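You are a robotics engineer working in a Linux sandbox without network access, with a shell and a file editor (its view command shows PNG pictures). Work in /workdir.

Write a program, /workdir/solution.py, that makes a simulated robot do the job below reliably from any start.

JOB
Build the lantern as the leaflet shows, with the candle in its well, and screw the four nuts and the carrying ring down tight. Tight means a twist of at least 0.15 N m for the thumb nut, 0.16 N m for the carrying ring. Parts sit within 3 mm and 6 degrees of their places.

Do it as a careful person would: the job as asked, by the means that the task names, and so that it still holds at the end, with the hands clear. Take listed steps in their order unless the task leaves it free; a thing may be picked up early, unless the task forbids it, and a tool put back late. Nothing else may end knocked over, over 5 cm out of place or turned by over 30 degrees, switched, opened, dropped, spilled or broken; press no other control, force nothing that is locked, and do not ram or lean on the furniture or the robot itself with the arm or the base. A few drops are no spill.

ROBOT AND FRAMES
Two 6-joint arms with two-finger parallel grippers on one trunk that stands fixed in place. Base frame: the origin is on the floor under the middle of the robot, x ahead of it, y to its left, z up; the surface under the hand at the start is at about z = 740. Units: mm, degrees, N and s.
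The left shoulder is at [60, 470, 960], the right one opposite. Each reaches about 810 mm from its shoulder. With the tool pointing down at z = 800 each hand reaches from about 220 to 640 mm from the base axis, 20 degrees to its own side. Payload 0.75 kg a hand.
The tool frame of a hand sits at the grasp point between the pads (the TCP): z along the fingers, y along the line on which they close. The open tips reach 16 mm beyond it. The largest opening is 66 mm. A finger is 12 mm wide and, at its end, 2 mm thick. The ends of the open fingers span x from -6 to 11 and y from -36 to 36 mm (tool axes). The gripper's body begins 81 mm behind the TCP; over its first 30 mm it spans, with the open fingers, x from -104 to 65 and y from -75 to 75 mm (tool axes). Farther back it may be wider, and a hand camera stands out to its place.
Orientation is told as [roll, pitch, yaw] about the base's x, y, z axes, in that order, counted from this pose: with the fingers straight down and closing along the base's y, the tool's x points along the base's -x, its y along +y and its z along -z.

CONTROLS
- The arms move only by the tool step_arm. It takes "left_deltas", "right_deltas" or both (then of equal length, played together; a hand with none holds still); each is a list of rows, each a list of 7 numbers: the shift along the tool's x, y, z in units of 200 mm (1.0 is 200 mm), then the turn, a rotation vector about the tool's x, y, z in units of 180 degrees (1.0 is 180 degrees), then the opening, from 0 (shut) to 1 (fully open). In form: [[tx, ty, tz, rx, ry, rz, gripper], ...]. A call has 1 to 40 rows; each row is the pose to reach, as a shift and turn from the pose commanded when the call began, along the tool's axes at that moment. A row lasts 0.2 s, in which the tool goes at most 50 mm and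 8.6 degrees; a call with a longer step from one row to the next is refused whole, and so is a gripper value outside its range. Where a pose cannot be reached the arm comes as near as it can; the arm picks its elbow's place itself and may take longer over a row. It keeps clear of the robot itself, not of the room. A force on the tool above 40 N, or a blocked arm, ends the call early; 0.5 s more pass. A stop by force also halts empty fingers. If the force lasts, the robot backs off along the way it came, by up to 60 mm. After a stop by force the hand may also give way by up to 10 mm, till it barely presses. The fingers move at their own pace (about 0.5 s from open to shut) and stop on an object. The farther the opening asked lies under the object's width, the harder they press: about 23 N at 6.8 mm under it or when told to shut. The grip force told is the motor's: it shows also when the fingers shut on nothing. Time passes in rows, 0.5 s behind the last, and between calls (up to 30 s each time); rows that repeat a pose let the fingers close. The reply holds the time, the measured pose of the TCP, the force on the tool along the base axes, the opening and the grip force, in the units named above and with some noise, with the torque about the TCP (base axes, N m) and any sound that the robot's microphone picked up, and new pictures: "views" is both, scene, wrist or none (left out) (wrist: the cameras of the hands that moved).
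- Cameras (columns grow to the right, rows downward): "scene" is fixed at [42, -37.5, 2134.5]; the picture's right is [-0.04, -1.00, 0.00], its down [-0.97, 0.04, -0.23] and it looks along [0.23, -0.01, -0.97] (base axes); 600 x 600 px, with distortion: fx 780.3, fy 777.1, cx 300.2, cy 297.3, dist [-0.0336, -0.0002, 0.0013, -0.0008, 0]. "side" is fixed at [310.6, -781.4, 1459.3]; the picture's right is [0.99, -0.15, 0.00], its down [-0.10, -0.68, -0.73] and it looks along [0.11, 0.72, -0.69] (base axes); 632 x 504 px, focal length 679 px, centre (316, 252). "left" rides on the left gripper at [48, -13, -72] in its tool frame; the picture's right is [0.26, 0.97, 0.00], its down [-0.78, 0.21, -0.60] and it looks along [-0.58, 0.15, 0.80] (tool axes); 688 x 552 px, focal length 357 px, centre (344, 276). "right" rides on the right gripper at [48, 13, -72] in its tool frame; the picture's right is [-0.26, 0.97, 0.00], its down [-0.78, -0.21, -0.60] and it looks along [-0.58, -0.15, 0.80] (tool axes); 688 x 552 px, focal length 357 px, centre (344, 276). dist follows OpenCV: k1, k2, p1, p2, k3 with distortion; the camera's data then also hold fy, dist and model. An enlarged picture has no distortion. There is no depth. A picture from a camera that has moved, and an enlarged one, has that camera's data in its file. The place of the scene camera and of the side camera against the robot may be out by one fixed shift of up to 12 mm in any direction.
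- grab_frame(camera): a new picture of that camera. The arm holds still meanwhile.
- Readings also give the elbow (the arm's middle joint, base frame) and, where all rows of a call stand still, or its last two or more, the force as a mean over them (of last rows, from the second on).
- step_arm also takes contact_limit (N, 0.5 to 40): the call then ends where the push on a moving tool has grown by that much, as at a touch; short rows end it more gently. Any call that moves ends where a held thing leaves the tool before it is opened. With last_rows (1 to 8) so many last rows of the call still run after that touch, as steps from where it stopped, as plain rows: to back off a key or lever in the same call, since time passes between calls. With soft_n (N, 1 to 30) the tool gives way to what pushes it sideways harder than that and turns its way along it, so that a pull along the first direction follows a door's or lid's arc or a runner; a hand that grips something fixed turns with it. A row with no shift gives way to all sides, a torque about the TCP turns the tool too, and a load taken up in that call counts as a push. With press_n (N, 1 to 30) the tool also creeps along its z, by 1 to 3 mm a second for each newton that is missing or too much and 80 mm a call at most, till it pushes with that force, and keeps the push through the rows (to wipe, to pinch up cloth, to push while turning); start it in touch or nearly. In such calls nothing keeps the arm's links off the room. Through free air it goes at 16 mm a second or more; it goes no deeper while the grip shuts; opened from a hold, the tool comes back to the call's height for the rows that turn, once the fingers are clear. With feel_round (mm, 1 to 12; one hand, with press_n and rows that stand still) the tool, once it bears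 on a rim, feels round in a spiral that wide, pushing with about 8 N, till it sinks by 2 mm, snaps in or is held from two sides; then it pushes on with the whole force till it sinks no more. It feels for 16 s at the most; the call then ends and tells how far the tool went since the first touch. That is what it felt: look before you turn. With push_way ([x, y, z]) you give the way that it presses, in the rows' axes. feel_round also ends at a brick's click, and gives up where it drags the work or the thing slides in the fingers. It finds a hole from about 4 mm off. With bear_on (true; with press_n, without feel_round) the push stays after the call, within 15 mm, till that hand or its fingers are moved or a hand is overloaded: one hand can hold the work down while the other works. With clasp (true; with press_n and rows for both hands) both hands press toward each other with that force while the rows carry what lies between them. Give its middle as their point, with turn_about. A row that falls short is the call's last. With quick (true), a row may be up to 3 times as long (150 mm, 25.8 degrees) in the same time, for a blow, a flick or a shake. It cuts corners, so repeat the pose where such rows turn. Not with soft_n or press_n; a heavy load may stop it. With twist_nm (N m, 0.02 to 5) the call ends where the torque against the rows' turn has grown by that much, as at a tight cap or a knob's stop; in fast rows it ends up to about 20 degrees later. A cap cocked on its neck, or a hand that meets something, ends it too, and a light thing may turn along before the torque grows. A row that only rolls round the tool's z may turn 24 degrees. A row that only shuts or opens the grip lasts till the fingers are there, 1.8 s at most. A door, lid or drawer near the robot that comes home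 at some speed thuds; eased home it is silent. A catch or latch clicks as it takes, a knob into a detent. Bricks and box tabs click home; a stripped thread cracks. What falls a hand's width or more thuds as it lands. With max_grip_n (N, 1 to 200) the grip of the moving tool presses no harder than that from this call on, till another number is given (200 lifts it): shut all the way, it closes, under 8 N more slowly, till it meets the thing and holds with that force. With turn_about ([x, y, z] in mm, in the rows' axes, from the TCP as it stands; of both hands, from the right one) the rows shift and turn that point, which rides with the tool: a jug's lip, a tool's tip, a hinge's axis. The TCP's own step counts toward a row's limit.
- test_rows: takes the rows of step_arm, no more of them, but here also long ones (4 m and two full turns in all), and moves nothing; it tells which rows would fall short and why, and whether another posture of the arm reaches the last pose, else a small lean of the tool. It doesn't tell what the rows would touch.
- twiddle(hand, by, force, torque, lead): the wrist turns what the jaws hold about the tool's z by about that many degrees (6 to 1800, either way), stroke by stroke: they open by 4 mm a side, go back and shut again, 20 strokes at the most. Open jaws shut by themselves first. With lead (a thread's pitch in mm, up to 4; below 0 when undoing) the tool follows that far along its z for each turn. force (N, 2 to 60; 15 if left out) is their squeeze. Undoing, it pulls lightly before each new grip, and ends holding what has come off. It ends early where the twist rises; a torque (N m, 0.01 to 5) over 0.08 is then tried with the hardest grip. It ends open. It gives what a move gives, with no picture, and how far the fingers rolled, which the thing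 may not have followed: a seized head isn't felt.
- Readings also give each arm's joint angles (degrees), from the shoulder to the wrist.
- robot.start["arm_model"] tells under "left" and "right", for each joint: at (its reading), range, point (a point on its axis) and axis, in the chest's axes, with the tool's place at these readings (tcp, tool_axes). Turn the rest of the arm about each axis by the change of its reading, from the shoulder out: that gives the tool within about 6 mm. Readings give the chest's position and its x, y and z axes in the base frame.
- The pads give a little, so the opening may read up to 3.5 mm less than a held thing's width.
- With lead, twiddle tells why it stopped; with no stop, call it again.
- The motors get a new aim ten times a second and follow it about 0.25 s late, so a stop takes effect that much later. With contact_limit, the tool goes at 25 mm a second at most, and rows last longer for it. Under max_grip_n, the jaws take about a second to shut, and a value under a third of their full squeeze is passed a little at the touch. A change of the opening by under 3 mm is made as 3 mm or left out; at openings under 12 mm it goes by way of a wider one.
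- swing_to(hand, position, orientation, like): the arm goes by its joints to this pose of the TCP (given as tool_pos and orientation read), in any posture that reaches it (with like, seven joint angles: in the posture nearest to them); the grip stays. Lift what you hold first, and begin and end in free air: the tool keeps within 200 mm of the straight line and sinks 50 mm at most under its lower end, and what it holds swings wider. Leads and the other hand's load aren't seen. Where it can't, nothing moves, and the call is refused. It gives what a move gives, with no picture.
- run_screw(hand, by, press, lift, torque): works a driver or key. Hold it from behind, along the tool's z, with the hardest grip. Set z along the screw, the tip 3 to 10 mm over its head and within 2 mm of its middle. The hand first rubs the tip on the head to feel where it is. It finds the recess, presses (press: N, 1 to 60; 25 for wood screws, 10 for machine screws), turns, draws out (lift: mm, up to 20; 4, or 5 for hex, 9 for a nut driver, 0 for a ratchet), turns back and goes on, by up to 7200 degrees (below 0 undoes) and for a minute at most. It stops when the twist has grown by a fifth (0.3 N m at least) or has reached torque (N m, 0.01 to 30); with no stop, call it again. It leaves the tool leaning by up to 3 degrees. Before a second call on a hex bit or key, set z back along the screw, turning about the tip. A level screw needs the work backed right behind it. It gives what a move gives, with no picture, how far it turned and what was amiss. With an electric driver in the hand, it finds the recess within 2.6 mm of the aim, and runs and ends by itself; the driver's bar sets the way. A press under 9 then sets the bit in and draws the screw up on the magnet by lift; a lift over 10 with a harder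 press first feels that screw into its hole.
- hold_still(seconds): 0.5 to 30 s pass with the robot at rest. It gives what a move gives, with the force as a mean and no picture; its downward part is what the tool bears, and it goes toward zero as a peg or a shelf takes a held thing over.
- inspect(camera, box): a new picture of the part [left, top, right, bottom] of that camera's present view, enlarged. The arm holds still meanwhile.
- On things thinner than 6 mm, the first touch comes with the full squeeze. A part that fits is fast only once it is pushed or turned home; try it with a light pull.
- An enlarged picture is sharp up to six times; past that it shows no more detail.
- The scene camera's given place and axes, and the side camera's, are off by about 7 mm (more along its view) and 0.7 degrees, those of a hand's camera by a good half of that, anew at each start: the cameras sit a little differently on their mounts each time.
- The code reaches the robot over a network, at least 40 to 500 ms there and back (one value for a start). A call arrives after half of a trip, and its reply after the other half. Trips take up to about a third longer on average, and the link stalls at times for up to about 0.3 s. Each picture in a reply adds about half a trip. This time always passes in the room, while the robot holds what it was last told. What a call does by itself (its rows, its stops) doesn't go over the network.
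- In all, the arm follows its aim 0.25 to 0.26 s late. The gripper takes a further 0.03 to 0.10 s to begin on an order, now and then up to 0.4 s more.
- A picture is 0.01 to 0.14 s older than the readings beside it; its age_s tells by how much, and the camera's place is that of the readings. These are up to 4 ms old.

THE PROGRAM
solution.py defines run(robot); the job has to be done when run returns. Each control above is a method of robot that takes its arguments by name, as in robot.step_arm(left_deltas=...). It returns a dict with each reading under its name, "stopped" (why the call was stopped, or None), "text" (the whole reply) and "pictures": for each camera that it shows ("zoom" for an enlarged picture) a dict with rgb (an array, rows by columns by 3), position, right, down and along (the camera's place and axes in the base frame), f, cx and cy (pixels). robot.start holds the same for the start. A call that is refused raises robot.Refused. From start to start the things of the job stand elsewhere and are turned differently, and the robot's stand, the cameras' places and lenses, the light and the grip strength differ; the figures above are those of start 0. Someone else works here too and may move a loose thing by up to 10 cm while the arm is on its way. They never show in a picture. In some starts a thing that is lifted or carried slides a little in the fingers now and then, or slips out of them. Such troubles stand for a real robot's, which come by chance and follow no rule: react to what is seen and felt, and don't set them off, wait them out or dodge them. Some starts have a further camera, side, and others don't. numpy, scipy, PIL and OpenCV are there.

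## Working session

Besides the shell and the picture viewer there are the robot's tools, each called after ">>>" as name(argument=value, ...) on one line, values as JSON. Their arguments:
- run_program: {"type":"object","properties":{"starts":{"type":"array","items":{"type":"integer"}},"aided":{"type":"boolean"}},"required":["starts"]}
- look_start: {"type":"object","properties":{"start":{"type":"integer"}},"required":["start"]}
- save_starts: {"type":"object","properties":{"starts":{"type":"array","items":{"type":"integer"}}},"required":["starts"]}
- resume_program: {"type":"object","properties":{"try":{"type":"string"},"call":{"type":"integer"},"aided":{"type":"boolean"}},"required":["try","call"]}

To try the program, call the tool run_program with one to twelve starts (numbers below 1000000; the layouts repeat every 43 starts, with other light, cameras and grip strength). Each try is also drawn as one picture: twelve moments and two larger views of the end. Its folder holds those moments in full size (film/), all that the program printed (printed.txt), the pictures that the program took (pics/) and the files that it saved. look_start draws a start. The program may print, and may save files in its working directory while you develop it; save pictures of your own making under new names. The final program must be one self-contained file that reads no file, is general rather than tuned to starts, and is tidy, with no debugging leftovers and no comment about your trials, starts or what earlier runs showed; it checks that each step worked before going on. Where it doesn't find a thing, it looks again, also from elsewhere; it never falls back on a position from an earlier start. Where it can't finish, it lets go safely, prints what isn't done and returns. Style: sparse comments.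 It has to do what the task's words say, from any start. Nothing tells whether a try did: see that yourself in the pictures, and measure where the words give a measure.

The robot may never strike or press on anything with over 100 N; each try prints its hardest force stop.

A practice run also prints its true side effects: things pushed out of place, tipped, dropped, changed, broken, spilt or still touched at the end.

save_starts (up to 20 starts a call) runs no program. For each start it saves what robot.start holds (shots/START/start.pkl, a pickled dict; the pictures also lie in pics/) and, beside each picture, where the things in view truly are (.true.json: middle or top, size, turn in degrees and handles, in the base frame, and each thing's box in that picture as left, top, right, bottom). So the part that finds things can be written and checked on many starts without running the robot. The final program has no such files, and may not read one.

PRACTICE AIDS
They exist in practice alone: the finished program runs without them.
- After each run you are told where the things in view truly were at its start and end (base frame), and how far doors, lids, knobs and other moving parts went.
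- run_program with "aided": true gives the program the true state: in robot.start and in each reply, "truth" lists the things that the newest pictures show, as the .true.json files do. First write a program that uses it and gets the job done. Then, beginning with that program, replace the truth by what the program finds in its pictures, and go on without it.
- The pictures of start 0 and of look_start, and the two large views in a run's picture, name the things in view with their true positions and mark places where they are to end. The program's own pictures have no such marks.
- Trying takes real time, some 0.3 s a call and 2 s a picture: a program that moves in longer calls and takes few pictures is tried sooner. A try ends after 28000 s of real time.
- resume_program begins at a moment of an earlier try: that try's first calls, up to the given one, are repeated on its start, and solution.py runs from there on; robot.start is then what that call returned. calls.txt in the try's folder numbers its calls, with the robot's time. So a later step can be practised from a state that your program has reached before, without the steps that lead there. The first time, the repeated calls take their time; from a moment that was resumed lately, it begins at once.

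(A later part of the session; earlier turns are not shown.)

>>> run_program(starts=[0,3,8,15,21,32], aided=true)

```text
start 0: the program ran to its end; ended at 1278 s after 738 calls; force stops 0; side effects: none; picture: runs/026_start0/film.png
truly, at the start (base frame, mm): lantern base middle [433.0, -37.0, 819.0], turned 172.0 degrees; grooved corner post middle [460.0, -180.0, 810.0], turned -90.0 degrees; lantern pane middle [380.0, 150.0, 803.0], turned -90.0 degrees; grooved corner post middle [530.0, -180.0, 810.0], turned 0.0 degrees; lantern pane middle [430.0, 150.0, 803.0], turned -90.0 degrees; grooved corner post middle [460.0, -250.0, 810.0], turned 0.0 degrees; lantern pane middle [480.0, 150.0, 803.0], turned -90.0 degrees; grooved corner post middle [530.0, -250.0, 810.0], turned 90.0 degrees; lantern pane middle [530.0, 150.0, 803.0], turned -90.0 degrees; flameless pillar candle middle [271.0, 254.0, 778.0], turned -132.0 degrees; lantern roof middle [497.0, -363.0, 774.0], turned 167.0 degrees; copper cowl middle [418.0, 289.0, 748.0], turned 6.0 degrees; thumb nut middle [316.0, -59.0, 746.0], turned 127.0 degrees; thumb nut middle [268.0, -346.0, 746.0], turned -88.0 degrees; thumb nut middle [237.0, 107.0, 746.0], turned 133.0 degrees; thumb nut middle [270.0, -98.0, 746.0], turned 33.0 degrees
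truly, at the end (base frame, mm): lantern base middle [251.0, -6.0, 819.0], turned 167.0 degrees; grooved corner post middle [214.0, 54.0, 819.0], turned -103.0 degrees; grooved corner post middle [192.0, -43.0, 819.0], turned -13.0 degrees; grooved corner post middle [289.0, -66.0, 819.0], turned 77.0 degrees; lantern pane middle [241.0, -55.0, 821.0], turned 167.0 degrees; grooved corner post middle [312.0, 31.0, 819.0], turned 167.0 degrees; lantern pane middle [263.0, 42.0, 821.0], turned 167.0 degrees; flameless pillar candle middle [250.0, -5.0, 797.0], turned -160.0 degrees; lantern roof middle [251.0, -6.0, 913.0], turned 167.0 degrees; copper cowl middle [251.0, -6.0, 931.0], turned -52.0 degrees; thumb nut middle [289.0, -66.0, 893.0], turned 173.0 degrees; thumb nut middle [347.0, -378.0, 746.0], turned -87.0 degrees; thumb nut middle [214.0, 54.0, 893.0], turned 74.0 degrees; thumb nut middle [191.0, -43.0, 893.0], turned 8.0 degrees; carrying ring middle [335.0, -292.0, 749.0], turned 0.0 degrees; brass candle cup middle [300.0, 605.0, 757.0], turned -90.0 degrees
#423 t728 trouble in install: the nut is not where it was
#709 t1252 trouble in ferry: the nut cannot be brought to its place
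#712 t1259 trouble in ferry: the nut cannot be brought to its place
#714 t1259 trouble in ferry: the nut cannot be brought to its place
#716 t1259 trouble in ferry: the nut cannot be brought to its place
#718 t1259 trouble in ferry: the nut cannot be brought to its place
#720 t1259 trouble in ferry: the nut cannot be brought to its place
#722 t1259 trouble in ferry: the nut cannot be brought to its place
#724 t1259 trouble in ferry: the nut cannot be brought to its place
#726 t1259 trouble in ferry: the nut cannot be brought to its place
#728 t1259 trouble in ferry: the nut cannot be brought to its place
#730 t1259 trouble in ferry: the nut cannot be brought to its place
#732 t1259 trouble in ferry: the nut cannot be brought to its place
#734 t1259 trouble in ferry: the nut cannot be brought to its place
#736 t1259 trouble in ferry: the nut cannot be brought to its place
#738 t1259 trouble in ferry: the nut cannot be brought to its place
Not done: a nut is not in its place; a ring is not in its place
NOT DONE nut t1259 [0.25, 0.24, 0.25, 0.25, 0.24, 0.2]

start 3: the program ran to its end; ended at 1841 s after 990 calls; force stops 0; side effects: none; picture: runs/026_start3/film.png
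truly, at the start (base frame, mm): lantern base middle [456.0, -52.0, 819.0], turned 7.0 degrees; grooved corner post middle [460.0, -180.0, 810.0], turned -90.0 degrees; lantern pane middle [380.0, 150.0, 803.0], turned -90.0 degrees; grooved corner post middle [530.0, -180.0, 810.0], turned 0.0 degrees; lantern pane middle [430.0, 150.0, 803.0], turned -90.0 degrees; grooved corner post middle [460.0, -250.0, 810.0], turned 0.0 degrees; lantern pane middle [480.0, 150.0, 803.0], turned -90.0 degrees; grooved corner post middle [530.0, -250.0, 810.0], turned 90.0 degrees; lantern pane middle [530.0, 150.0, 803.0], turned -90.0 degrees; flameless pillar candle middle [567.0, 306.0, 778.0], turned 135.0 degrees; lantern roof middle [563.0, -374.0, 774.0], turned 81.0 degrees; copper cowl middle [582.0, -10.0, 748.0], turned 77.0 degrees; thumb nut middle [370.0, -244.0, 746.0], turned 16.0 degrees; thumb nut middle [359.0, -173.0, 746.0], turned 116.0 degrees; thumb nut middle [428.0, 60.0, 746.0], turned -18.0 degrees; thumb nut middle [590.0, -131.0, 746.0], turned 107.0 degrees
truly, at the end (base frame, mm): lantern base middle [286.0, -65.0, 819.0], turned -40.0 degrees; grooved corner post middle [280.0, 5.0, 819.0], turned -131.0 degrees; lantern pane middle [254.0, -103.0, 821.0], turned 140.0 degrees; grooved corner post middle [215.0, -71.0, 819.0], turned -40.0 degrees; lantern pane middle [248.0, -33.0, 821.0], turned -130.0 degrees; grooved corner post middle [291.0, -136.0, 819.0], turned 49.0 degrees; lantern pane middle [319.0, -27.0, 821.0], turned 140.0 degrees; grooved corner post middle [357.0, -60.0, 819.0], turned 140.0 degrees; lantern pane middle [325.0, -97.0, 821.0], turned -131.0 degrees; flameless pillar candle middle [285.0, -65.0, 797.0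], turned 50.0 degrees; lantern roof middle [285.0, -66.0, 913.0], turned 49.0 degrees; copper cowl middle [286.0, -66.0, 931.0], turned 51.0 degrees; thumb nut middle [215.0, -71.0, 893.0], turned -5.0 degrees; thumb nut middle [291.0, -136.0, 893.0], turned 76.0 degrees; thumb nut middle [280.0, 5.0, 893.0], turned -123.0 degrees; thumb nut middle [356.0, -60.0, 893.0], turned 73.0 degrees
#841 t1576 trouble in install: the ring has moved
The lantern is built.
DONE t1841 [0.32, 0.29, 0.24, 0.29, 0.27, 0.25, 0.25, 0.31, 0.33, 0.29]

start 8: the program ran to its end; ended at 1778 s after 1004 calls; force stops 0; side effects: none; picture: runs/026_start8/film.png
truly, at the start (base frame, mm): lantern base middle [424.0, 20.0, 819.0], turned -84.0 degrees; grooved corner post middle [510.0, -130.0, 810.0], turned -90.0 degrees; lantern pane middle [430.0, 200.0, 803.0], turned -90.0 degrees; grooved corner post middle [580.0, -130.0, 810.0], turned 0.0 degrees; lantern pane middle [480.0, 200.0, 803.0], turned -90.0 degrees; grooved corner post middle [510.0, -200.0, 810.0], turned 0.0 degrees; lantern pane middle [530.0, 200.0, 803.0], turned -90.0 degrees; grooved corner post middle [580.0, -200.0, 810.0], turned 90.0 degrees; lantern pane middle [580.0, 200.0, 803.0], turned -90.0 degrees; flameless pillar candle middle [468.0, 354.0, 778.0], turned -155.0 degrees; lantern roof middle [521.0, -323.0, 774.0], turned -84.0 degrees; copper cowl middle [555.0, 312.0, 748.0], turned -115.0 degrees; thumb nut middle [304.0, 87.0, 746.0], turned 133.0 degrees; thumb nut middle [578.0, 85.0, 746.0], turned 72.0 degrees; thumb nut middle [389.0, -203.0, 746.0], turned 22.0 degrees; thumb nut middle [360.0, -375.0, 746.0], turned 86.0 degrees
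truly, at the end (base frame, mm): lantern base middle [318.0, -78.0, 819.0], turned -147.0 degrees; grooved corner post middle [332.0, -8.0, 819.0], turned -147.0 degrees; lantern pane middle [277.0, -106.0, 821.0], turned 123.0 degrees; grooved corner post middle [249.0, -63.0, 819.0], turned -55.0 degrees; lantern pane middle [291.0, -36.0, 821.0], turned -147.0 degrees; grooved corner post middle [303.0, -147.0, 819.0], turned 33.0 degrees; lantern pane middle [360.0, -51.0, 821.0], turned 123.0 degrees; grooved corner post middle [387.0, -92.0, 819.0], turned 123.0 degrees; lantern pane middle [346.0, -120.0, 821.0], turned -147.0 degrees; flameless pillar candle middle [319.0, -78.0, 797.0], turned 106.0 degrees; lantern roof middle [318.0, -78.0, 913.0], turned -57.0 degrees; copper cowl middle [318.0, -79.0, 931.0], turned 140.0 degrees; thumb nut middle [332.0, -8.0, 893.0], turned 46.0 degrees; thumb nut middle [387.0, -92.0, 893.0], turned -22.0 degrees; thumb nut middle [303.0, -147.0, 893.0], turned -29.0 degrees; thumb nut middle [249.0, -63.0, 893.0], turned 71.0 degrees
#200 t354 trouble in install: the candle is not where it was
#948 t1659 trouble in screw: the ring is not where it was
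The lantern is built.
DONE t1778 [0.24, 0.26, 0.25, 0.24, 0.28, 0.26, 0.27, 0.26, 0.26, 0.26, 0.27, 0.25]

start 15: the program ran to its end; ended at 1876 s after 988 calls; force stops 0; side effects: none; picture: runs/026_start15/film.png
truly, at the start (base frame, mm): lantern base middle [389.0, 38.0, 819.0], turned 133.0 degrees; grooved corner post middle [510.0, -130.0, 810.0], turned -90.0 degrees; lantern pane middle [430.0, 200.0, 803.0], turned -90.0 degrees; grooved corner post middle [580.0, -130.0, 810.0], turned 0.0 degrees; lantern pane middle [480.0, 200.0, 803.0], turned -90.0 degrees; grooved corner post middle [510.0, -200.0, 810.0], turned 0.0 degrees; lantern pane middle [530.0, 200.0, 803.0], turned -90.0 degrees; grooved corner post middle [580.0, -200.0, 810.0], turned 90.0 degrees; lantern pane middle [580.0, 200.0, 803.0], turned -90.0 degrees; flameless pillar candle middle [521.0, 311.0, 778.0], turned -135.0 degrees; lantern roof middle [469.0, -329.0, 774.0], turned -89.0 degrees; copper cowl middle [546.0, 74.0, 748.0], turned 78.0 degrees; thumb nut middle [275.0, -289.0, 746.0], turned 137.0 degrees; thumb nut middle [400.0, -130.0, 746.0], turned 158.0 degrees; thumb nut middle [592.0, -299.0, 746.0], turned -55.0 degrees; thumb nut middle [648.0, -180.0, 746.0], turned -85.0 degrees
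truly, at the end (base frame, mm): lantern base middle [300.0, 48.0, 819.0], turned 53.0 degrees; grooved corner post middle [290.0, 118.0, 819.0], turned -127.0 degrees; lantern pane middle [340.0, 18.0, 821.0], turned -128.0 degrees; grooved corner post middle [230.0, 39.0, 819.0], turned -37.0 degrees; lantern pane middle [269.0, 8.0, 821.0], turned 143.0 degrees; grooved corner post middle [370.0, 58.0, 819.0], turned 143.0 degrees; lantern pane middle [260.0, 78.0, 821.0], turned -127.0 degrees; grooved corner post middle [309.0, -22.0, 819.0], turned 53.0 degrees; lantern pane middle [330.0, 87.0, 821.0], turned 143.0 degrees; flameless pillar candle middle [300.0, 48.0, 797.0], turned 143.0 degrees; lantern roof middle [299.0, 48.0, 913.0], turned -37.0 degrees; copper cowl middle [299.0, 49.0, 931.0], turned -7.0 degrees; thumb nut middle [230.0, 39.0, 893.0], turned 87.0 degrees; thumb nut middle [310.0, -22.0, 893.0], turned 56.0 degrees; thumb nut middle [290.0, 118.0, 893.0], turned -47.0 degrees; thumb nut middle [370.0, 58.0, 893.0], turned -92.0 degrees
#396 t729 trouble in install: the cowl is not where it was
#831 t1588 trouble in ferry: the ring has moved
The lantern is built.
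DONE t1876 [0.29, 0.29, 0.27, 0.27, 0.28, 0.28, 0.28, 0.29, 0.32, 0.29]

start 21: the program ran to its end; ended at 1759 s after 985 calls; force stops 0; side effects: none; picture: runs/026_start21/film.png
truly, at the start (base frame, mm): lantern base middle [391.0, -8.0, 819.0], turned 0.0 degrees; grooved corner post middle [510.0, -130.0, 810.0], turned -90.0 degrees; lantern pane middle [430.0, 200.0, 803.0], turned -90.0 degrees; grooved corner post middle [580.0, -130.0, 810.0], turned 0.0 degrees; lantern pane middle [480.0, 200.0, 803.0], turned -90.0 degrees; grooved corner post middle [510.0, -200.0, 810.0], turned 0.0 degrees; lantern pane middle [530.0, 200.0, 803.0], turned -90.0 degrees; grooved corner post middle [580.0, -200.0, 810.0], turned 90.0 degrees; lantern pane middle [580.0, 200.0, 803.0], turned -90.0 degrees; flameless pillar candle middle [300.0, 251.0, 778.0], turned -58.0 degrees; lantern roof middle [484.0, -314.0, 774.0], turned -8.0 degrees; copper cowl middle [347.0, 343.0, 748.0], turned -86.0 degrees; thumb nut middle [510.0, -24.0, 746.0], turned -67.0 degrees; thumb nut middle [285.0, 66.0, 746.0], turned -123.0 degrees; thumb nut middle [622.0, 87.0, 746.0], turned 105.0 degrees; thumb nut middle [306.0, -182.0, 746.0], turned 126.0 degrees
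truly, at the end (base frame, mm): lantern base middle [311.0, -21.0, 819.0], turned -73.0 degrees; grooved corner post middle [344.0, 41.0, 819.0], turned -163.0 degrees; lantern pane middle [297.0, 26.0, 821.0], turned -163.0 degrees; grooved corner post middle [249.0, 12.0, 819.0], turned -73.0 degrees; lantern pane middle [263.0, -36.0, 821.0], turned 107.0 degrees; grooved corner post middle [277.0, -84.0, 819.0], turned 17.0 degrees; lantern pane middle [359.0, -7.0, 821.0], turned 107.0 degrees; grooved corner post middle [374.0, -55.0, 819.0], turned 107.0 degrees; lantern pane middle [325.0, -69.0, 821.0], turned -163.0 degrees; flameless pillar candle middle [312.0, -20.0, 797.0], turned -147.0 degrees; lantern roof middle [312.0, -22.0, 913.0], turned -73.0 degrees; copper cowl middle [311.0, -22.0, 931.0], turned 124.0 degrees; thumb nut middle [345.0, 41.0, 893.0], turned -112.0 degrees; thumb nut middle [278.0, -84.0, 893.0], turned 131.0 degrees; thumb nut middle [374.0, -55.0, 893.0], turned -6.0 degrees; thumb nut middle [249.0, 12.0, 893.0], turned 53.0 degrees
#200 t360 trouble in install: the post does not sit in its place
#842 t1530 trouble in screw: the ring has moved
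The lantern is built.
DONE t1758 [0.27, 0.34, 0.28, 0.33, 0.26, 0.3, 0.25, 0.32, 0.26, 0.12, 0.37]

start 32: the program ran to its end; ended at 1777 s after 830 calls; force stops 0; side effects: ln ring is still touched; picture: runs/026_start32/film.png
truly, at the start (base frame, mm): lantern base middle [323.0, -62.0, 819.0], turned 101.0 degrees; grooved corner post middle [460.0, -180.0, 810.0], turned -90.0 degrees; lantern pane middle [380.0, 150.0, 803.0], turned -90.0 degrees; grooved corner post middle [530.0, -180.0, 810.0], turned 0.0 degrees; lantern pane middle [430.0, 150.0, 803.0], turned -90.0 degrees; grooved corner post middle [460.0, -250.0, 810.0], turned 0.0 degrees; lantern pane middle [480.0, 150.0, 803.0], turned -90.0 degrees; grooved corner post middle [530.0, -250.0, 810.0], turned 90.0 degrees; lantern pane middle [530.0, 150.0, 803.0], turned -90.0 degrees; flameless pillar candle middle [270.0, 331.0, 778.0], turned 61.0 degrees; lantern roof middle [383.0, -367.0, 774.0], turned -94.0 degrees; copper cowl middle [529.0, 6.0, 748.0], turned 158.0 degrees; thumb nut middle [232.0, -380.0, 746.0], turned -161.0 degrees; thumb nut middle [457.0, -6.0, 746.0], turned 88.0 degrees; thumb nut middle [443.0, -58.0, 746.0], turned -94.0 degrees; thumb nut middle [542.0, -314.0, 746.0], turned 168.0 degrees
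truly, at the end (base frame, mm): lantern base middle [254.0, -3.0, 819.0], turned 81.0 degrees; grooved corner post middle [212.0, 54.0, 819.0], turned -98.0 degrees; lantern pane middle [205.0, 4.0, 821.0], turned -99.0 degrees; grooved corner post middle [197.0, -45.0, 819.0], turned -7.0 degrees; lantern pane middle [246.0, -53.0, 821.0], turned 171.0 degrees; grooved corner post middle [296.0, -60.0, 819.0], turned 81.0 degrees; lantern pane middle [262.0, 46.0, 821.0], turned 171.0 degrees; grooved corner post middle [311.0, 38.0, 819.0], turned 171.0 degrees; lantern pane middle [303.0, -11.0, 821.0], turned -99.0 degrees; flameless pillar candle middle [253.0, -2.0, 797.0], turned 23.0 degrees; lantern roof middle [254.0, -3.0, 913.0], turned -99.0 degrees; copper cowl middle [254.0, -3.0, 931.0], turned 180.0 degrees; thumb nut middle [295.0, -60.0, 893.0], turned -145.0 degrees; thumb nut middle [311.0, 39.0, 893.0], turned 56.0 degrees; thumb nut middle [212.0, 54.0, 893.0], turned -80.0 degrees; thumb nut middle [197.0, -45.0, 893.0], turned -172.0 degrees
#390 t698 trouble in install: the nut is not where it was
#801 t1484 trouble in install: the ring is not where it was
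#804 t1495 trouble in ferry: the ring cannot be brought to its place
#806 t1495 trouble in ferry: the ring cannot be brought to its place
#808 t1495 trouble in ferry: the ring cannot be brought to its place
#810 t1495 trouble in ferry: the ring cannot be brought to its place
#812 t1495 trouble in ferry: the ring cannot be brought to its place
#814 t1495 trouble in ferry: the ring cannot be brought to its place
#816 t1495 trouble in ferry: the ring cannot be brought to its place
#818 t1495 trouble in ferry: the ring cannot be brought to its place
#820 t1495 trouble in ferry: the ring cannot be brought to its place
#822 t1495 trouble in ferry: the ring cannot be brought to its place
#824 t1495 trouble in ferry: the ring cannot be brought to its place
#826 t1495 trouble in ferry: the ring cannot be brought to its place
#828 t1495 trouble in ferry: the ring cannot be brought to its place
#830 t1495 trouble in ferry: the ring cannot be brought to its place
Not done: a ring is not in its place
NOT DONE ring t1495 [0.24, 0.26, 0.28, 0.32, 0.34, 0.31, 0.33, 0.29]
```

View /workdir/runs/026_start3/film.png

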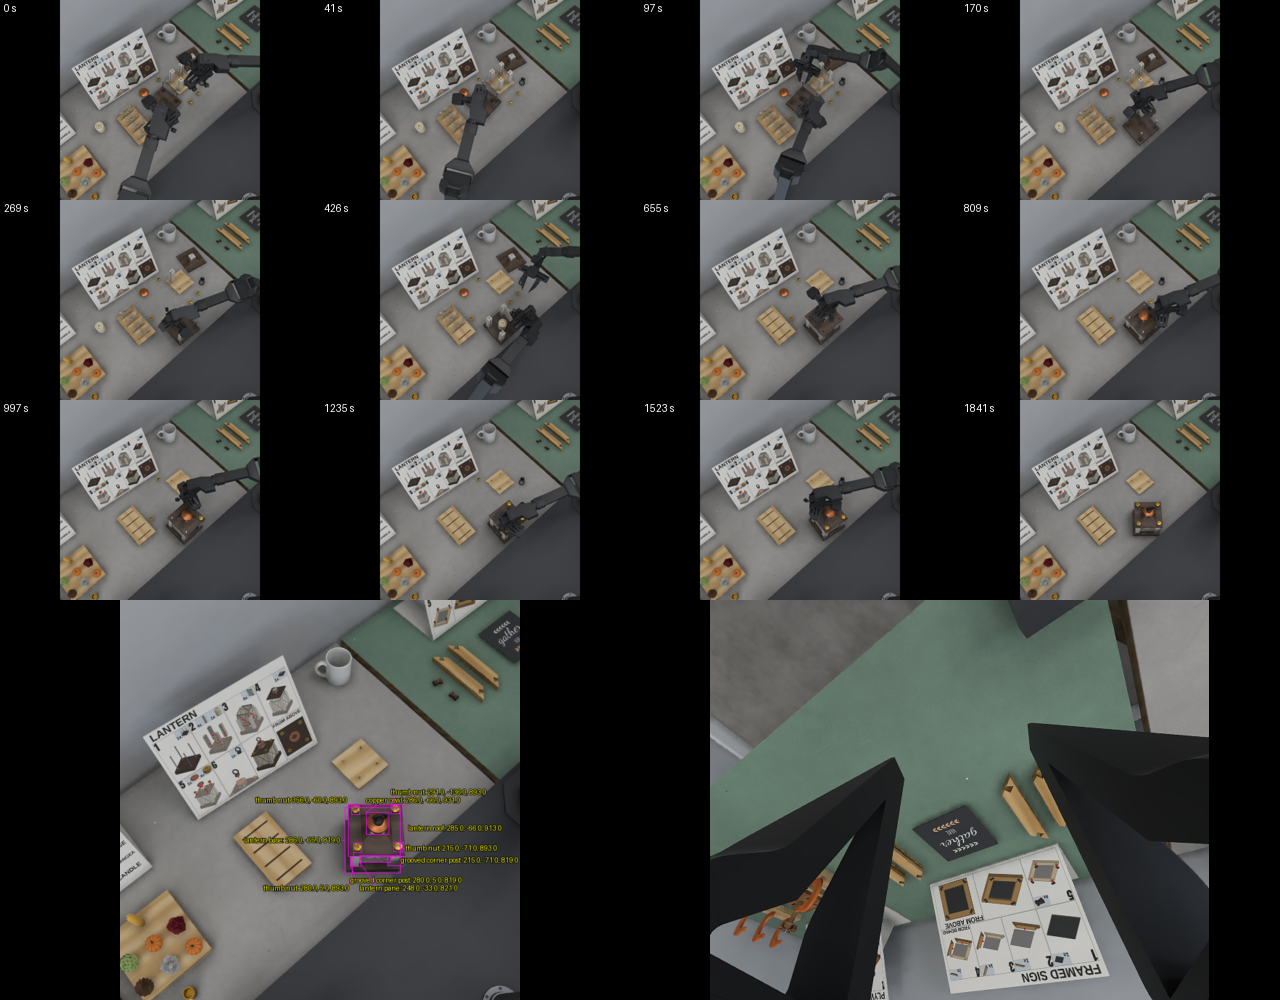

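```bash
cd /workdir; W=170 dev/lg 026_start3 760 | grep -v '^[0-9]* $' | head -90
```

```text
761 LOOK r v762 base+:0.80/182(s15) board:0.93/27 nut:0.73/55 | miss [-0.5,0.3,4.5,-0,0.1,-0] true [326,-13,899] z893.0 y127 t0
768 LOOK r v769 base+:0.73/172 nut:0.80/55 | miss [-0.3,0.6,3.7,-0.2,-0.2,0] true [327,-15,899] z892.0 y172 t0
775 LOOK r v776 base+:0.76/164 nut:0.78/55 | miss [0.2,0.7,2.8,-0.4,0.2,0] true [330,-16,898] z891.0 y-144 t0
784 LOOK r v785 base+:0.70/163 board:0.93/15 nut:0.80/55 | miss [0.4,0.4,1.7,-0.3,0.7,0] true [332,-18,897] z890.0 y-99 t0
793 LOOK r v794 base+:0.71/169 nut:0.82/55 | miss [0.5,-0.1,0.9,0.2,0.8,-0] true [332,-18,896] z889.0 y-55 t0
798 LOOK r v799 base+:0.72/177 nut:0.73/55 | miss [0.4,-0.4,0.1,0.6,0.5,0] true [334,-21,895] z889.0 y-10 t0
806 LOOK r v807 base+:0.69/170 board:0.92/13 nut:0.67/55 | miss [-0,-0.6,-1,0.7,-0.3,-0] true [337,-24,894] z888.0 y34 t0
813 ! stopped in row 28 (right hand): the torque grew by the amount asked; the commanded pose is now the measured one
815 LOOK r v816 base+:0.72/181 board:0.96/24 nut:0.73/55 | miss [-0.5,-0.5,-1.9,0.2,-0.8,-0] true [341,-27,893] z887.0 y111 t0
824 TIGHTEN 0.253
826 LOOK r v827 base+:0.72/169 board:0.87/15 nut:0.76/54 | miss [-0.4,-0.5,-2.1,0.3,-0.8,-0] true [342,-28,893] z887.0 y106 t0
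835 TIGHTEN 0.307
836 LOOK r v837 base+:0.64/182 rack:0.90/21 nut:0.75/55 | miss [-0.6,-0.5,-2,0.7,-0.8,0] true [342,-28,893] z887.0 y104 t0
838 CHECKPOINT 838 t1566.1 nut
838 > install ring
838 > search 
838 PLAN ring right cost 11.6 tilt 40/65 camz 0.91 w24 spot [-0,-4,4] to [278,-71,943]
840 LOOK r v841 ring:0.81/106 | at [403.8,-314.7,748.9] y-127 
840 TROUBLE the ring has moved
840 > install ring
840 > search 
840 PLAN ring right cost 11.9 tilt 23/78 camz 0.98 w24 spot [-2,-4,5] to [278,-71,943]
842 LOOK r v843 board:1.00/17 ring:0.90/105 | at [403.1,-314.7,749.4] y-126 
848 > stand_by right  
849 LOOK l v850 base+:0.78/235 board:1.00/38 roof+:0.44/156! ring:0.77/57 | miss [0.2,-0.9,-0,-0.1,-0.1,0.1] true [284,-70,913] z879.0 y80 t0
849 LOOK r v851 roof+:0.80/15(s25) ring:0.81/98(s14) | miss [0.1,-0.9,-0,-0,-0.1,0.1] true [284,-70,913] z879.0 y80 t0
849 > enter right ring ring
853 LOOK l v854 base+:0.77/231 board:0.97/38 roof+:0.69/142!(s35) ring:0.78/64 | miss [0.1,-0.9,-0,-0.1,-0.1,0.1] true [284,-70,913] z879.0 y80 t0
853 LOOK r v855 roof+:0.77/13! ring:0.80/98 | miss [0.1,-0.9,-0,-0,-0.1,0.1] true [284,-70,913] z879.0 y80 t0
856 LOOK l v857 base+:0.77/229 board:0.92/39 roof+:0.61/166!(s38) ring:0.78/63 | miss [0.1,-0.9,-0,-0.1,-0.1,0.1] true [284,-70,913] z879.0 y80 t0
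856 LOOK r v858 roof+:0.91/23 ring:0.80/98 | miss [0,-0.9,-0,-0,-0.1,0.1] true [284,-70,913] z879.0 y80 t0
861 LOOK l v862 base+:0.79/227 board:0.92/38 roof+:0.65/140!(s32) ring:0.75/63 | miss [0,-0.9,-0,-0,-0.1,0.1] true [285,-69,913] z879.0 y81 t0
861 LOOK r v863 roof+:0.62/13! ring:0.79/98 | miss [0,-0.9,-0,-0,-0.1,0.1] true [285,-69,913] z879.0 y81 t0
866 LOOK l v867 base+:0.59/396 board:0.99/86 ring:0.82/106 | miss [0.1,-0.7,5,0.1,-0.3,-0] 
866 LOOK r v868 base+:0.63/135 ring:0.83/115 | miss [-0.3,-0.7,5.1,0.1,0,0] 
866 CHECKPOINT 868 t1618.6 ring
866 > screw ring
870 LOOK r v871 base+:0.56/263(s16) board:0.62/24 rack:0.96/84 ring:0.81/97 | miss [-0.1,-0.6,5.2,0,0.1,-0] 
879 LOOK r v880 base+:0.48/191! rack:0.93/70 ring:0.83/98 | miss [0.2,0.6,5.8,-0,-0.2,0] 
887 LOOK r v888 base+:0.26/186! rack:0.96/71 ring:0.86/97 | miss [-0.2,-0.6,5.4,0,0.4,-0] 
895 LOOK r v896 base+:0.27/176! rack:0.93/75 ring:0.86/98 | miss [0.3,0.5,5.1,-0,-0.5,0] 
904 LOOK r v905 base+:0.30/170! rack:0.97/72 ring:0.85/98 | miss [-0.2,-0.6,4.7,0,0.5,0] 
911 LOOK r v912 base+:0.29/197! rack:0.96/70 ring:0.86/98 | miss [0.3,0.6,4.1,-0.1,-0.6,-0] 
918 LOOK r v919 base+:0.29/171! rack:0.97/70 ring:0.82/98 | miss [-0.3,-0.5,3.7,0.1,0.6,-0] 
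923 LOOK r v924 base+:0.33/160! rack:0.97/72 ring:0.83/98 | miss [0.3,0.5,3.2,-0.1,-0.6,-0] 
929 LOOK r v930 base+:0.28/178! rack:0.96/68 ring:0.83/98 | miss [-0.3,-0.5,2.7,0.1,0.5,-0] 
937 LOOK r v938 base+:0.28/179! rack:0.95/64 ring:0.85/99 | miss [0.4,0.5,2.3,-0.1,-0.6,-0] 
945 LOOK r v946 base+:0.29/173! rack:0.97/66 ring:0.85/98 | miss [-0.4,-0.5,1.5,0.1,0.6,0] 
952 LOOK r v953 base+:0.28/181! rack:0.97/58 ring:0.88/99 | miss [0.4,0.4,1.1,-0.1,-0.5,0] 
960 LOOK r v961 base+:0.30/179! rack:0.95/62 ring:0.85/98 | miss [-0.5,-0.4,0.5,0.1,0.6,0] 
966 ! stopped in row 6 (right hand): the torque grew by the amount asked; the commanded pose is now the measured one
968 LOOK r v969 base+:0.25/179! rack:0.92/39 ring:0.77/104 | miss [-0.1,-0.6,0.4,-0.1,0.3,0] 
977 TIGHTEN 0.333
979 LOOK r v980 base+:0.25/240! ring:0.81/105 | miss [-0,-0.7,0.5,0.2,-0.1,-0] 
986 TIGHTEN 0.290
987 LOOK r v988 base+:0.25/191! ring:0.83/106 | miss [-0,-0.6,0.3,0,-0.4,-0] 
989 CHECKPOINT 989 t1833.4 ring
989 > free_hands
990 CAL left [-0.42 -0.34 -0.2   2.13  2.45 -4.94] wrist [ 1.2  -0.37 -0.68  0.05  0.13  0.08] cam [-0.37 -0.99  9.03  0.24  0.    0.09]
990 CAL right [-0.23  0.54 -0.23  0.15  2.38 -1.66] wrist [ 0.14 -0.33 -0.74  0.03  0.09 -0.02] cam [-1.38  1.94  3.26  0.17  0.05 -0.01]
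990 CPU 91.017567255
```

```bash
cd /workdir; dev/mv 026_start3 3 0.62 850 851 871 880 888 969; dev/lg 026_start3 868 896 -s | cut -c1-190; dev/lg 026_start3 961 990 -s | cut -c1-190
```

```text
#869  L 25r [488.8,136,-399.4,-36.5,26.8,-82.1,30.5] -> t1625.5 [132.9,658.9,1117.8] [6.3,-6.2,19.2] F[0.6,1.3,2.4] M[0.07,-0.06,-0.01] gap 30.7 g0.1
#870  R 25r [16.5,0.5,5.4,72.2,-53.2,-96.7,50] -> t1631.3 [279.4,-62.7,1024.9] [-1.6,-2.4,93.6] F[1.5,3.7,0.8] M[-0.07,0.02,0.03] gap 50.4 g0.2
LOOK r v871 base+:0.56/263(s16) board:0.62/24 rack:0.96/84 ring:0.81/97 | miss [-0.1,-0.6,5.2,0,0.1,-0] 
#872  R 6r [3,-1.6,64.6,-1.3,1.1,-0.5,50] -> t1633.8 [283.3,-63.7,971.4] [-1.6,-2.6,94.2] F[1,1,1.3] M[-0.01,0.05,0.01] gap 50.4 g0.0
#873  R 2r [-4.6,1,2.4,-0,-0.2,-0.4,50] -> t1634.9 [282.8,-63.2,964] [-0.9,-2,94.7] F[-1.7,-3.6,-0.3] M[-0.04,0.03,0.04] gap 50.4 g0.0
#874  R 2r [0.1,-0.8,-3.6,0.5,-0.2,0.6,50] -> t1636.0 [284,-61,967.5] [-1.3,-2.1,94] F[-0.5,-0.8,-0.5] M[-0.02,0.05,0.04] gap 50.4 g0.2
#875  R 2r [2.9,2.5,-3.3,-0.2,-0.5,-0.5,50] -> t1637.3 [282,-61.4,964.6] [-0.8,-2.2,94.5] F[2.4,3.6,0.1] M[-0.1,-0.01,0] gap 50.4 g0.1
#876  R 2r [0,0,0,0,0,0,0] -> t1638.6 [281.6,-61.4,964.4] [-0.8,-2.3,94.5] F[1.94,3.54,0.9] M[-0.12,0.07,0] gap 23.0 g25.7
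#877  R {'twist_nm': 0.15} 17r [0,0,0,-0,0,-180,0] -> t1642.7 [280.9,-61.7,964] [0.8,2.3,-84.6] F[0.4,1,-1.6] M[-0.02,-0.11,0.04] gap 23.0 g26.4
#878  R 2r [0,0,0,0,0,0,50] -> t1644.1 [281.4,-61.8,964.1] [0.8,2.4,-84.8] F[0.91,1.35,-0.73] M[-0.07,0.06,-0.03] gap 49.9 g0.1
#879  R 9r [0,0,0,0,0,-179.1,50] -> t1646.7 [282.1,-61.6,964.6] [-1,-2.5,93.7] F[2.3,3.3,-0.2] M[-0.01,0.05,-0.02] gap 49.9 g0.0
LOOK r v880 base+:0.48/191! rack:0.93/70 ring:0.83/98 | miss [0.2,0.6,5.8,-0,-0.2,0] 
#881  R 2r [-2.8,-0,7.5,-0.2,1.2,-0.2,50] -> t1648.7 [283,-62.2,963] [-1,-1.6,93.9] F[-2.3,-3.2,-1] M[0.05,0.05,-0.02] gap 49.9 g0.1
#882  R 2r [-3.7,1,-9.3,0.5,-1.7,-0,50] -> t1649.9 [280.8,-58.9,963.4] [-0.9,-2.2,93.9] F[0.9,0.5,-1.7] M[-0.08,0.01,0.03] gap 49.9 g0.0
#883  R 2r [3.5,-2.3,-3.6,0.3,0.3,-0.3,50] -> t1651.0 [282.1,-60,965.4] [-1,-2.3,94.4] F[0.9,1,-0.4] M[0.03,0,-0.02] gap 49.9 g0.0
#884  R 2r [0,0,0,0,0,0,0] -> t1652.4 [280.6,-60.1,966.3] [-1,-2,94.6] F[-0.29,0.71,-1.19] M[-0.09,-0.04,-0.01] gap 23.0 g26.2
#885  R {'twist_nm': 0.15} 17r [0,0,0,-0,0,180,0] -> t1656.5 [281.1,-59.6,965.8] [1.1,2.1,-85.5] F[-0.2,0.6,-5.1] M[0.03,0.05,-0.02] gap 23.0 g26.0
#886  R 2r [0,0,0,0,0,0,50] -> t1657.9 [281.4,-59.3,966] [1.2,2.2,-85.5] F[0.52,1.18,-1.97] M[-0.05,0.04,0.01] gap 49.9 g0.1
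#887  R 9r [0,0,0,0,0,179.9,50] -> t1660.5 [282.4,-60.1,968.4] [-1.4,-2.1,94.2] F[0.3,0.8,-0.1] M[-0.03,0.03,0] gap 49.9 g0.1
LOOK r v888 base+:0.26/186! rack:0.96/71 ring:0.86/97 | miss [-0.2,-0.6,5.4,0,0.4,-0] 
#889  R 2r [-1,2.4,11.5,-0.8,0.9,1.3,50] -> t1662.4 [282.7,-58.6,968.4] [-1.5,-2.5,93] F[0,0.6,1.4] M[-0.07,0,0.03] gap 49.9 g0.1
#890  R 2r [3.3,-0.6,2.4,-0.6,0.6,-0.3,50] -> t1663.6 [281.3,-59.7,965.9] [-0.9,-2.3,93.5] F[-0.8,-0.9,0.5] M[0.09,-0.02,0] gap 49.9 g0.1
#891  R 2r [-2.1,-3,-3.8,0.8,-0.4,0.5,50] -> t1664.7 [282.8,-60.3,966.1] [-1,-2.1,93.3] F[-2.3,-3.8,-1.1] M[0.08,-0.03,-0.01] gap 49.9 g0.0
#892  R 2r [0,0,0,0,0,0,0] -> t1666.1 [281.7,-60.4,965.5] [-0.9,-1.7,93.1] F[-3.14,-4.74,-0.26] M[0.09,-0.1,-0.02] gap 23.0 g26.3
#893  R {'twist_nm': 0.15} 17r [0,0,0,0,0,180,0] -> t1670.2 [281.7,-59,965.2] [0.8,1.8,-86.4] F[-2.7,-2.4,2.6] M[-0.03,0.17,0.04] gap 23.0 g25.9
#894  R 2r [0,0,0,0,0,0,50] -> t1671.5 [283,-59,965.1] [1.1,1.9,-86.6] F[-0.37,-0.61,0.46] M[-0.06,0.06,-0.02] gap 49.9 g0.0
#895  R 9r [0,0,0,-0,-0,-179.5,50] -> t1674.1 [284.2,-59,965.2] [-1.1,-2,92.5] F[-0.7,-1.3,-0.2] M[0.04,-0.03,-0.03] gap 49.9 g0.1
LOOK r v896 base+:0.27/176! rack:0.93/75 ring:0.86/98 | miss [0.3,0.5,5.1,-0,-0.5,0] 
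#962  R 2r [-0,2,-2.5,0.6,-0.5,0.1,50] -> t1792.4 [284.7,-56.8,959.7] [-1.4,-2.4,96.7] F[2.3,3.2,0.6] M[-0.08,0.01,0.02] gap 49.9 g0.2
#963  R 2r [1.6,2.2,-2.7,-0.3,0.3,0,50] -> t1793.5 [283,-59.3,959.2] [-0.9,-1.8,96.6] F[0.4,1.8,-0.4] M[0.06,-0.09,-0.03] gap 49.9 g0.0
#964  R 2r [-2.9,-2.3,-1.9,0.6,-0.7,-0.1,50] -> t1794.7 [283.6,-58.4,960.5] [-1,-2,96.6] F[-0.1,-1.1,-1] M[-0.02,0.02,-0.03] gap 49.9 g0.0
#965  R 2r [0,0,0,0,0,0,0] -> t1796.1 [282.7,-57.5,960.9] [-1.2,-2.2,96.6] F[0.47,0.68,-0.1] M[-0.08,0.05,0] gap 23.0 g26.2
#966  R {'twist_nm': 0.15} 17r [0,0,0,0,0,180,0] -> t1798.3 [283.1,-57.3,960.8] [1.3,-2.3,38] F[-1.1,-0.6,-0.3] M[-0.08,-0.16,-0.2] gap 21.4 g25.9
! stopped in row 6 (right hand): the torque grew by the amount asked; the commanded pose is now the measured one
#967  R 2r [0,0,0,0,0,0,50] -> t1799.7 [283.7,-56.9,960.8] [1.2,-2.6,39.2] F[0.65,0.98,-0.15] M[-0.06,0.08,-0.03] gap 50.4 g0.1
#968  R 4r [0,0,0,0,-0,-58.5,50] -> t1801.2 [283.7,-57.2,960.7] [-1.6,-2.3,98.1] F[0.3,0.9,0.4] M[-0.07,0.06,0] gap 50.4 g0.0
LOOK r v969 base+:0.25/179! rack:0.92/39 ring:0.77/104 | miss [-0.1,-0.6,0.4,-0.1,0.3,0] 
#970  R 22r [3.1,4.1,2.6,-0.4,-0.3,-123,50] -> t1807.3 [280.7,-59.5,954.7] [-1,1.8,-139.2] F[1.2,3.6,0.2] M[-0.04,0.06,0.01] gap 50.4 g0.3
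#971  R 2r [2.4,2.4,-7.3,0.2,0.5,1.8,50] -> t1808.4 [280.3,-60.8,955.4] [-0.9,1.5,-140.3] F[0.3,0.3,-1.3] M[0.1,0.02,0.01] gap 50.4 g0.0
#972  R 2r [0.5,0.1,-3.2,0.2,0.4,0.3,50] -> t1809.6 [280.4,-60.9,958.6] [-0.9,1.5,-140.6] F[0.5,-0.6,-1.9] M[0.05,-0.03,0.02] gap 50.4 g0.0
#973  R 2r [-0.6,0.7,2.2,0.1,0.2,0.1,50] -> t1810.9 [283.5,-60.6,960.1] [-1.5,2.4,-141] F[0.6,2.1,-0.5] M[0.06,-0.02,0] gap 50.4 g0.1
#974  R 2r [0,0,0,0,0,0,0] -> t1812.3 [281,-59,960.3] [-1.8,2.5,-140.8] F[0.35,3.39,-0.5] M[-0.21,-0.14,-0.05] gap 21.4 g25.8
#975  R 4r [0,0,0,-0,0,4,0] -> t1813.9 [280.8,-59.2,960.3] [-1.8,2.4,-142.7] F[1.1,3.3,0.3] M[0.03,-0.09,0.27] gap 21.4 g25.9
#976  R 4r [0,0,0,0,-0,4,0] -> t1815.5 [280.8,-59.3,960.3] [-2,2.3,-146.3] F[0.9,2.1,0.4] M[0.1,0.01,0.35] gap 21.4 g25.8
#977  R 4r [0,0,0,-0,0,4,0] -> t1817.0 [280.9,-59.5,960.4] [-2,2.2,-149.9] F[0.8,1.5,-0.7] M[0.16,0.04,0.38] gap 21.6 g26.0
TIGHTEN 0.333
#978  R 2r [0,0,0,0,0,0,50] -> t1818.4 [281.8,-60.6,960.5] [-2.1,2,-152.8] F[0.53,1.04,-1.52] M[0.06,-0.04,0.04] gap 50.4 g0.0
#979  R 2r [0,0,0,0,-0,-9.2,50] -> t1819.5 [282.3,-60.9,960.6] [-1.7,2.3,-143.7] F[0.8,1.8,0.1] M[-0.05,0.04,0] gap 50.4 g0.1
LOOK r v980 base+:0.25/240! ring:0.81/105 | miss [-0,-0.7,0.5,0.2,-0.1,-0] 
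#981  R 2r [-3.5,-1.1,-0.5,-0.6,-0.4,-3.8,50] -> t1821.5 [280.6,-60.9,960.8] [-0.9,2.4,-140.4] F[2.6,1.5,-1.1] M[0.1,-0.02,-0.01] gap 50.4 g0.1
#982  R 2r [0,0,0,0,0,0,0] -> t1822.9 [279.5,-60.6,960.8] [-1,2.3,-140.2] F[2.08,3.71,-0.21] M[0.02,-0.04,-0.04] gap 22.1 g26.1
#983  R 4r [0,0,0,-0,-0,4,0] -> t1824.4 [279.1,-60.9,961] [-1.1,2.1,-143.8] F[0.4,3.3,0.4] M[0.01,-0.07,-0.06] gap 21.8 g26.0
#984  R 4r [0,0,0,0,0,4,0] -> t1826.0 [278.6,-61,961] [-1.2,2,-146.7] F[1.1,4.9,0.4] M[0.08,-0.06,0.17] gap 21.6 g26.0
#985  R 4r [0,0,0,0,-0,4,0] -> t1827.5 [278,-61.3,960.8] [-1.3,1.9,-149.4] F[0.8,3.1,0.1] M[0.12,-0.03,0.31] gap 21.6 g25.8
#986  R 4r [0,0,0,-0,0,4,0] -> t1829.1 [277.4,-61.5,960.7] [-1.3,1.9,-152.8] F[1.3,1.5,0.1] M[0.07,-0.04,0.39] gap 21.6 g26.3
TIGHTEN 0.290
#987  R 2r [0,0,0,0,0,0,50] -> t1830.4 [278.2,-62.2,961.1] [-1.3,1.8,-155.8] F[1.17,1.65,-0.77] M[-0.04,0.03,0.01] gap 49.7 g0.2
LOOK r v988 base+:0.25/191! ring:0.83/106 | miss [-0,-0.6,0.3,0,-0.4,-0] 
#989  R 7r [4.1,-0.3,-76.6,-0,0,-0.1,50] -> t1833.4 [282.9,-64.8,1035] [-1,1.4,-156] F[-0.6,0.6,-2] M[0.06,-0.05,0] gap 49.7 g0.2
CHECKPOINT 989 t1833.4 ring
> free_hands
#990  R 33r [-378.5,475.4,-105.4,-2.5,-14.8,-135.3,50] -> t1840.8 [131,-658.9,1113.4] [-5.8,-6.5,-19.4] F[0.7,-1.1,1.9] M[-0.01,-0.04,0.01] gap 49.7 g0.0
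CAL left [-0.42 -0.34 -0.2   2.13  2.45 -4.94] wrist [ 1.2  -0.37 -0.68  0.05  0.13  0.08] cam [-0.37 -0.99  9.03  0.24  0.    0.09]
CAL right [-0.23  0.54 -0.23  0.15  2.38 -1.66] wrist [ 0.14 -0.33 -0.74  0.03  0.09 -0.02] cam [-1.38  1.94  3.26  0.17  0.05 -0.01]
CPU 91.017567255
```

View /workdir/view/a.png

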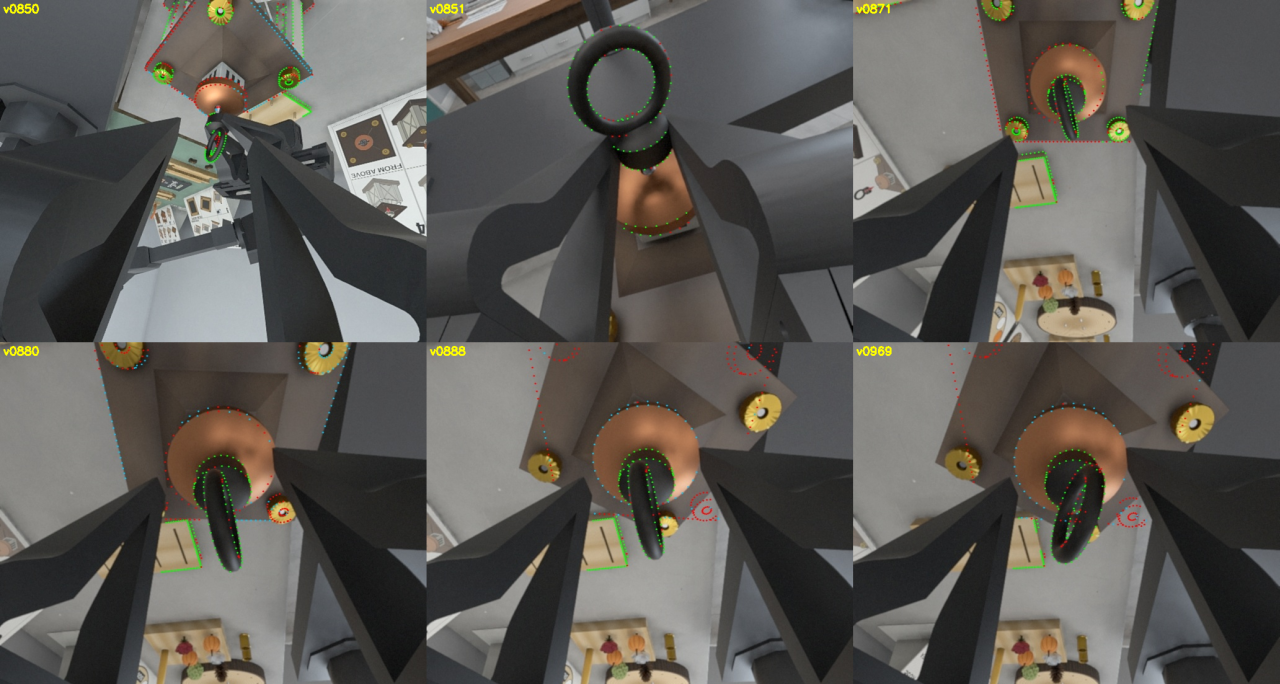

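```bash
cd /workdir; W=190 dev/lg 026_start0 415 432 | head -30; echo ....; W=190 dev/lg 026_start0 700 716 | head -20; echo; W=190 dev/lg 026_start32 770 808 | head -50
```

```text
418 LOOK l v419 base+:0.87/142 board:0.97/32 rack:1.00/143 cowl:0.98/51 | miss [-0.8,0.1,0.2,0.3,0.1,0] true [268,2,931] z923.0 y-41 t0
418 CHECKPOINT 419 t716.0 cowl
418 > install nut
418 > search 
418 PLAN nut right cost 1.2 tilt 0/0 camz -0.00 w20.5 spot [0,0,7] to [213,-45,893]
421 LOOK r v422 board:0.96/112 nut:0.18/55! | at [265.5,-345,746.5] y-0 true [347,-378,746] z740.0 y-87 t0
421 LOOK r v423 board:0.96/112 nut:0.25/12!(s15) | at [265.5,-345,746.5] y-0 true [347,-378,746] z740.0 y-87 t0
421 DISCOVER nut False [266,-345,747]
421 TROUBLE the nut is not where it was
421 > install nut
421 > search 
424 DISCOVER nut False [345,-375,750] nut:0.54/28!
424 DISCOVER nut True [344,-372,746] nut:0.78/41
424 PLAN nut right cost 0.5 tilt 0/0 camz -0.00 w20.5 spot [0,0,7] to [313,-49,893]
....
706 TIGHTEN 0.197
707 LOOK l v708 base+:0.78/49 rack:1.00/41 nut:0.76/55 | miss [-0.8,-1.6,-0.7,1.1,-0.3,-0] true [214,54,893] z887.0 y74 t0
709 CHECKPOINT 709 t1252.5 nut
709 > install nut
709 > search 
709 > ferry nut
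709 TROUBLE the nut cannot be brought to its place
709 > recover
709 > free_hands
710 > install nut
710 > search 
710 > ferry nut
710 TROUBLE the nut cannot be brought to its place
710 > recover
710 > free_hands
710 > install nut
710 > search 
710 > ferry nut
710 TROUBLE the nut cannot be brought to its place
710 > recover

770 LOOK r v771 ring:0.90/86 | at [271.1,-258.3,749.1] y90 
776 > stand_by right  
777 LOOK l v778 base+:0.48/196!(s18) board:0.96/74 roof+:0.79/151 ring:0.49/43! | miss [0.9,1,0.1,-0,0,-0] true [254,-3,913] z879.0 y-99 t0
777 LOOK l v779 base+:0.42/196!(s19) board:1.00/74 roof+:0.80/151 ring:0.72/32 | miss [0.9,1,0.1,-0,0,-0] true [254,-3,913] z879.0 y-99 t0
777 LOOK r v780 base+:0.56/62 board:0.97/120 rack:1.00/80 roof+:0.56/48 ring:0.32/99! | miss [0.9,0.9,0.1,-0,-0,-0] true [254,-3,913] z879.0 y-99 t0
777 > enter right ring ring
784 LOOK l v785 base+:0.47/194! board:0.99/75 roof+:0.79/128 ring:0.80/30 | miss [0.9,0.9,0.1,-0,-0,-0] true [254,-3,913] z879.0 y-99 t0
784 LOOK r v786 base+:0.49/109! board:0.92/73 rack:1.00/94 roof+:0.73/63 ring:0.34/99! | miss [0.9,0.9,0.1,-0,-0.1,-0] true [254,-3,913] z879.0 y-99 t0
787 LOOK l v788 base+:0.48/203! board:1.00/75 roof+:0.79/156 ring:0.69/32 | miss [0.9,0.9,0.1,-0,-0.1,-0] true [254,-3,913] z879.0 y-99 t0
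787 LOOK r v789 base+:0.58/99 board:0.98/90 rack:1.00/85 roof+:0.70/64 ring:0.30/99! | miss [0.9,0.9,0.1,0,-0.1,-0.1] true [254,-3,913] z879.0 y-99 t0
792 LOOK l v793 base+:0.48/192! board:1.00/75 roof+:0.81/129 ring:0.71/31 | miss [0.9,0.9,0.1,0,-0.1,-0.1] true [254,-3,913] z879.0 y-99 t0
792 LOOK r v794 base+:0.45/103! board:0.99/78 rack:0.99/95 roof+:0.74/61 ring:0.36/94! | miss [0.9,0.9,0.1,0,-0.1,-0.1] true [254,-3,913] z879.0 y-99 t0
797 LOOK l v798 base+:0.58/365 board:0.99/75 ring:0.07/90! | miss [0.4,0.8,5.3,-0.3,-0.6,0] 
797 LOOK r v799 base+:0.85/154 board:0.96/119 rack:0.97/71 ring:0.25/101! | miss [0.4,0.9,5.3,-0.3,-0.6,0] 
797 LOOK l v800 base+:0.59/366 board:1.00/75 ring:0.22/105! | miss [0.4,0.9,5.3,-0.3,-0.6,0] 
797 LOOK r v801 base+:0.87/156 board:0.99/119 rack:1.00/70 ring:0.38/87! | miss [0.4,0.9,5.3,-0.3,-0.6,0] 
797 DISCOVER ring False [338,-112,748]
797 TROUBLE the ring is not where it was
797 > install ring
797 > search 
802 DISCOVER ring True [239,69,762] ring:0.79/34
802 > ferry ring
802 TROUBLE the ring cannot be brought to its place
802 > recover
802 > free_hands
802 > install ring
802 > search 
802 > ferry ring
802 TROUBLE the ring cannot be brought to its place
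802 > recover
802 > free_hands
802 > install ring
802 > search 
802 > ferry ring
802 TROUBLE the ring cannot be brought to its place
802 > recover
802 > free_hands
802 > install ring
802 > search 
802 > ferry ring
802 TROUBLE the ring cannot be brought to its place
802 > recover
802 > free_hands
802 > install ring
802 > search 
802 > ferry ring
802 TROUBLE the ring cannot be brought to its place
802 > recover
802 > free_hands
802 > install ring
```

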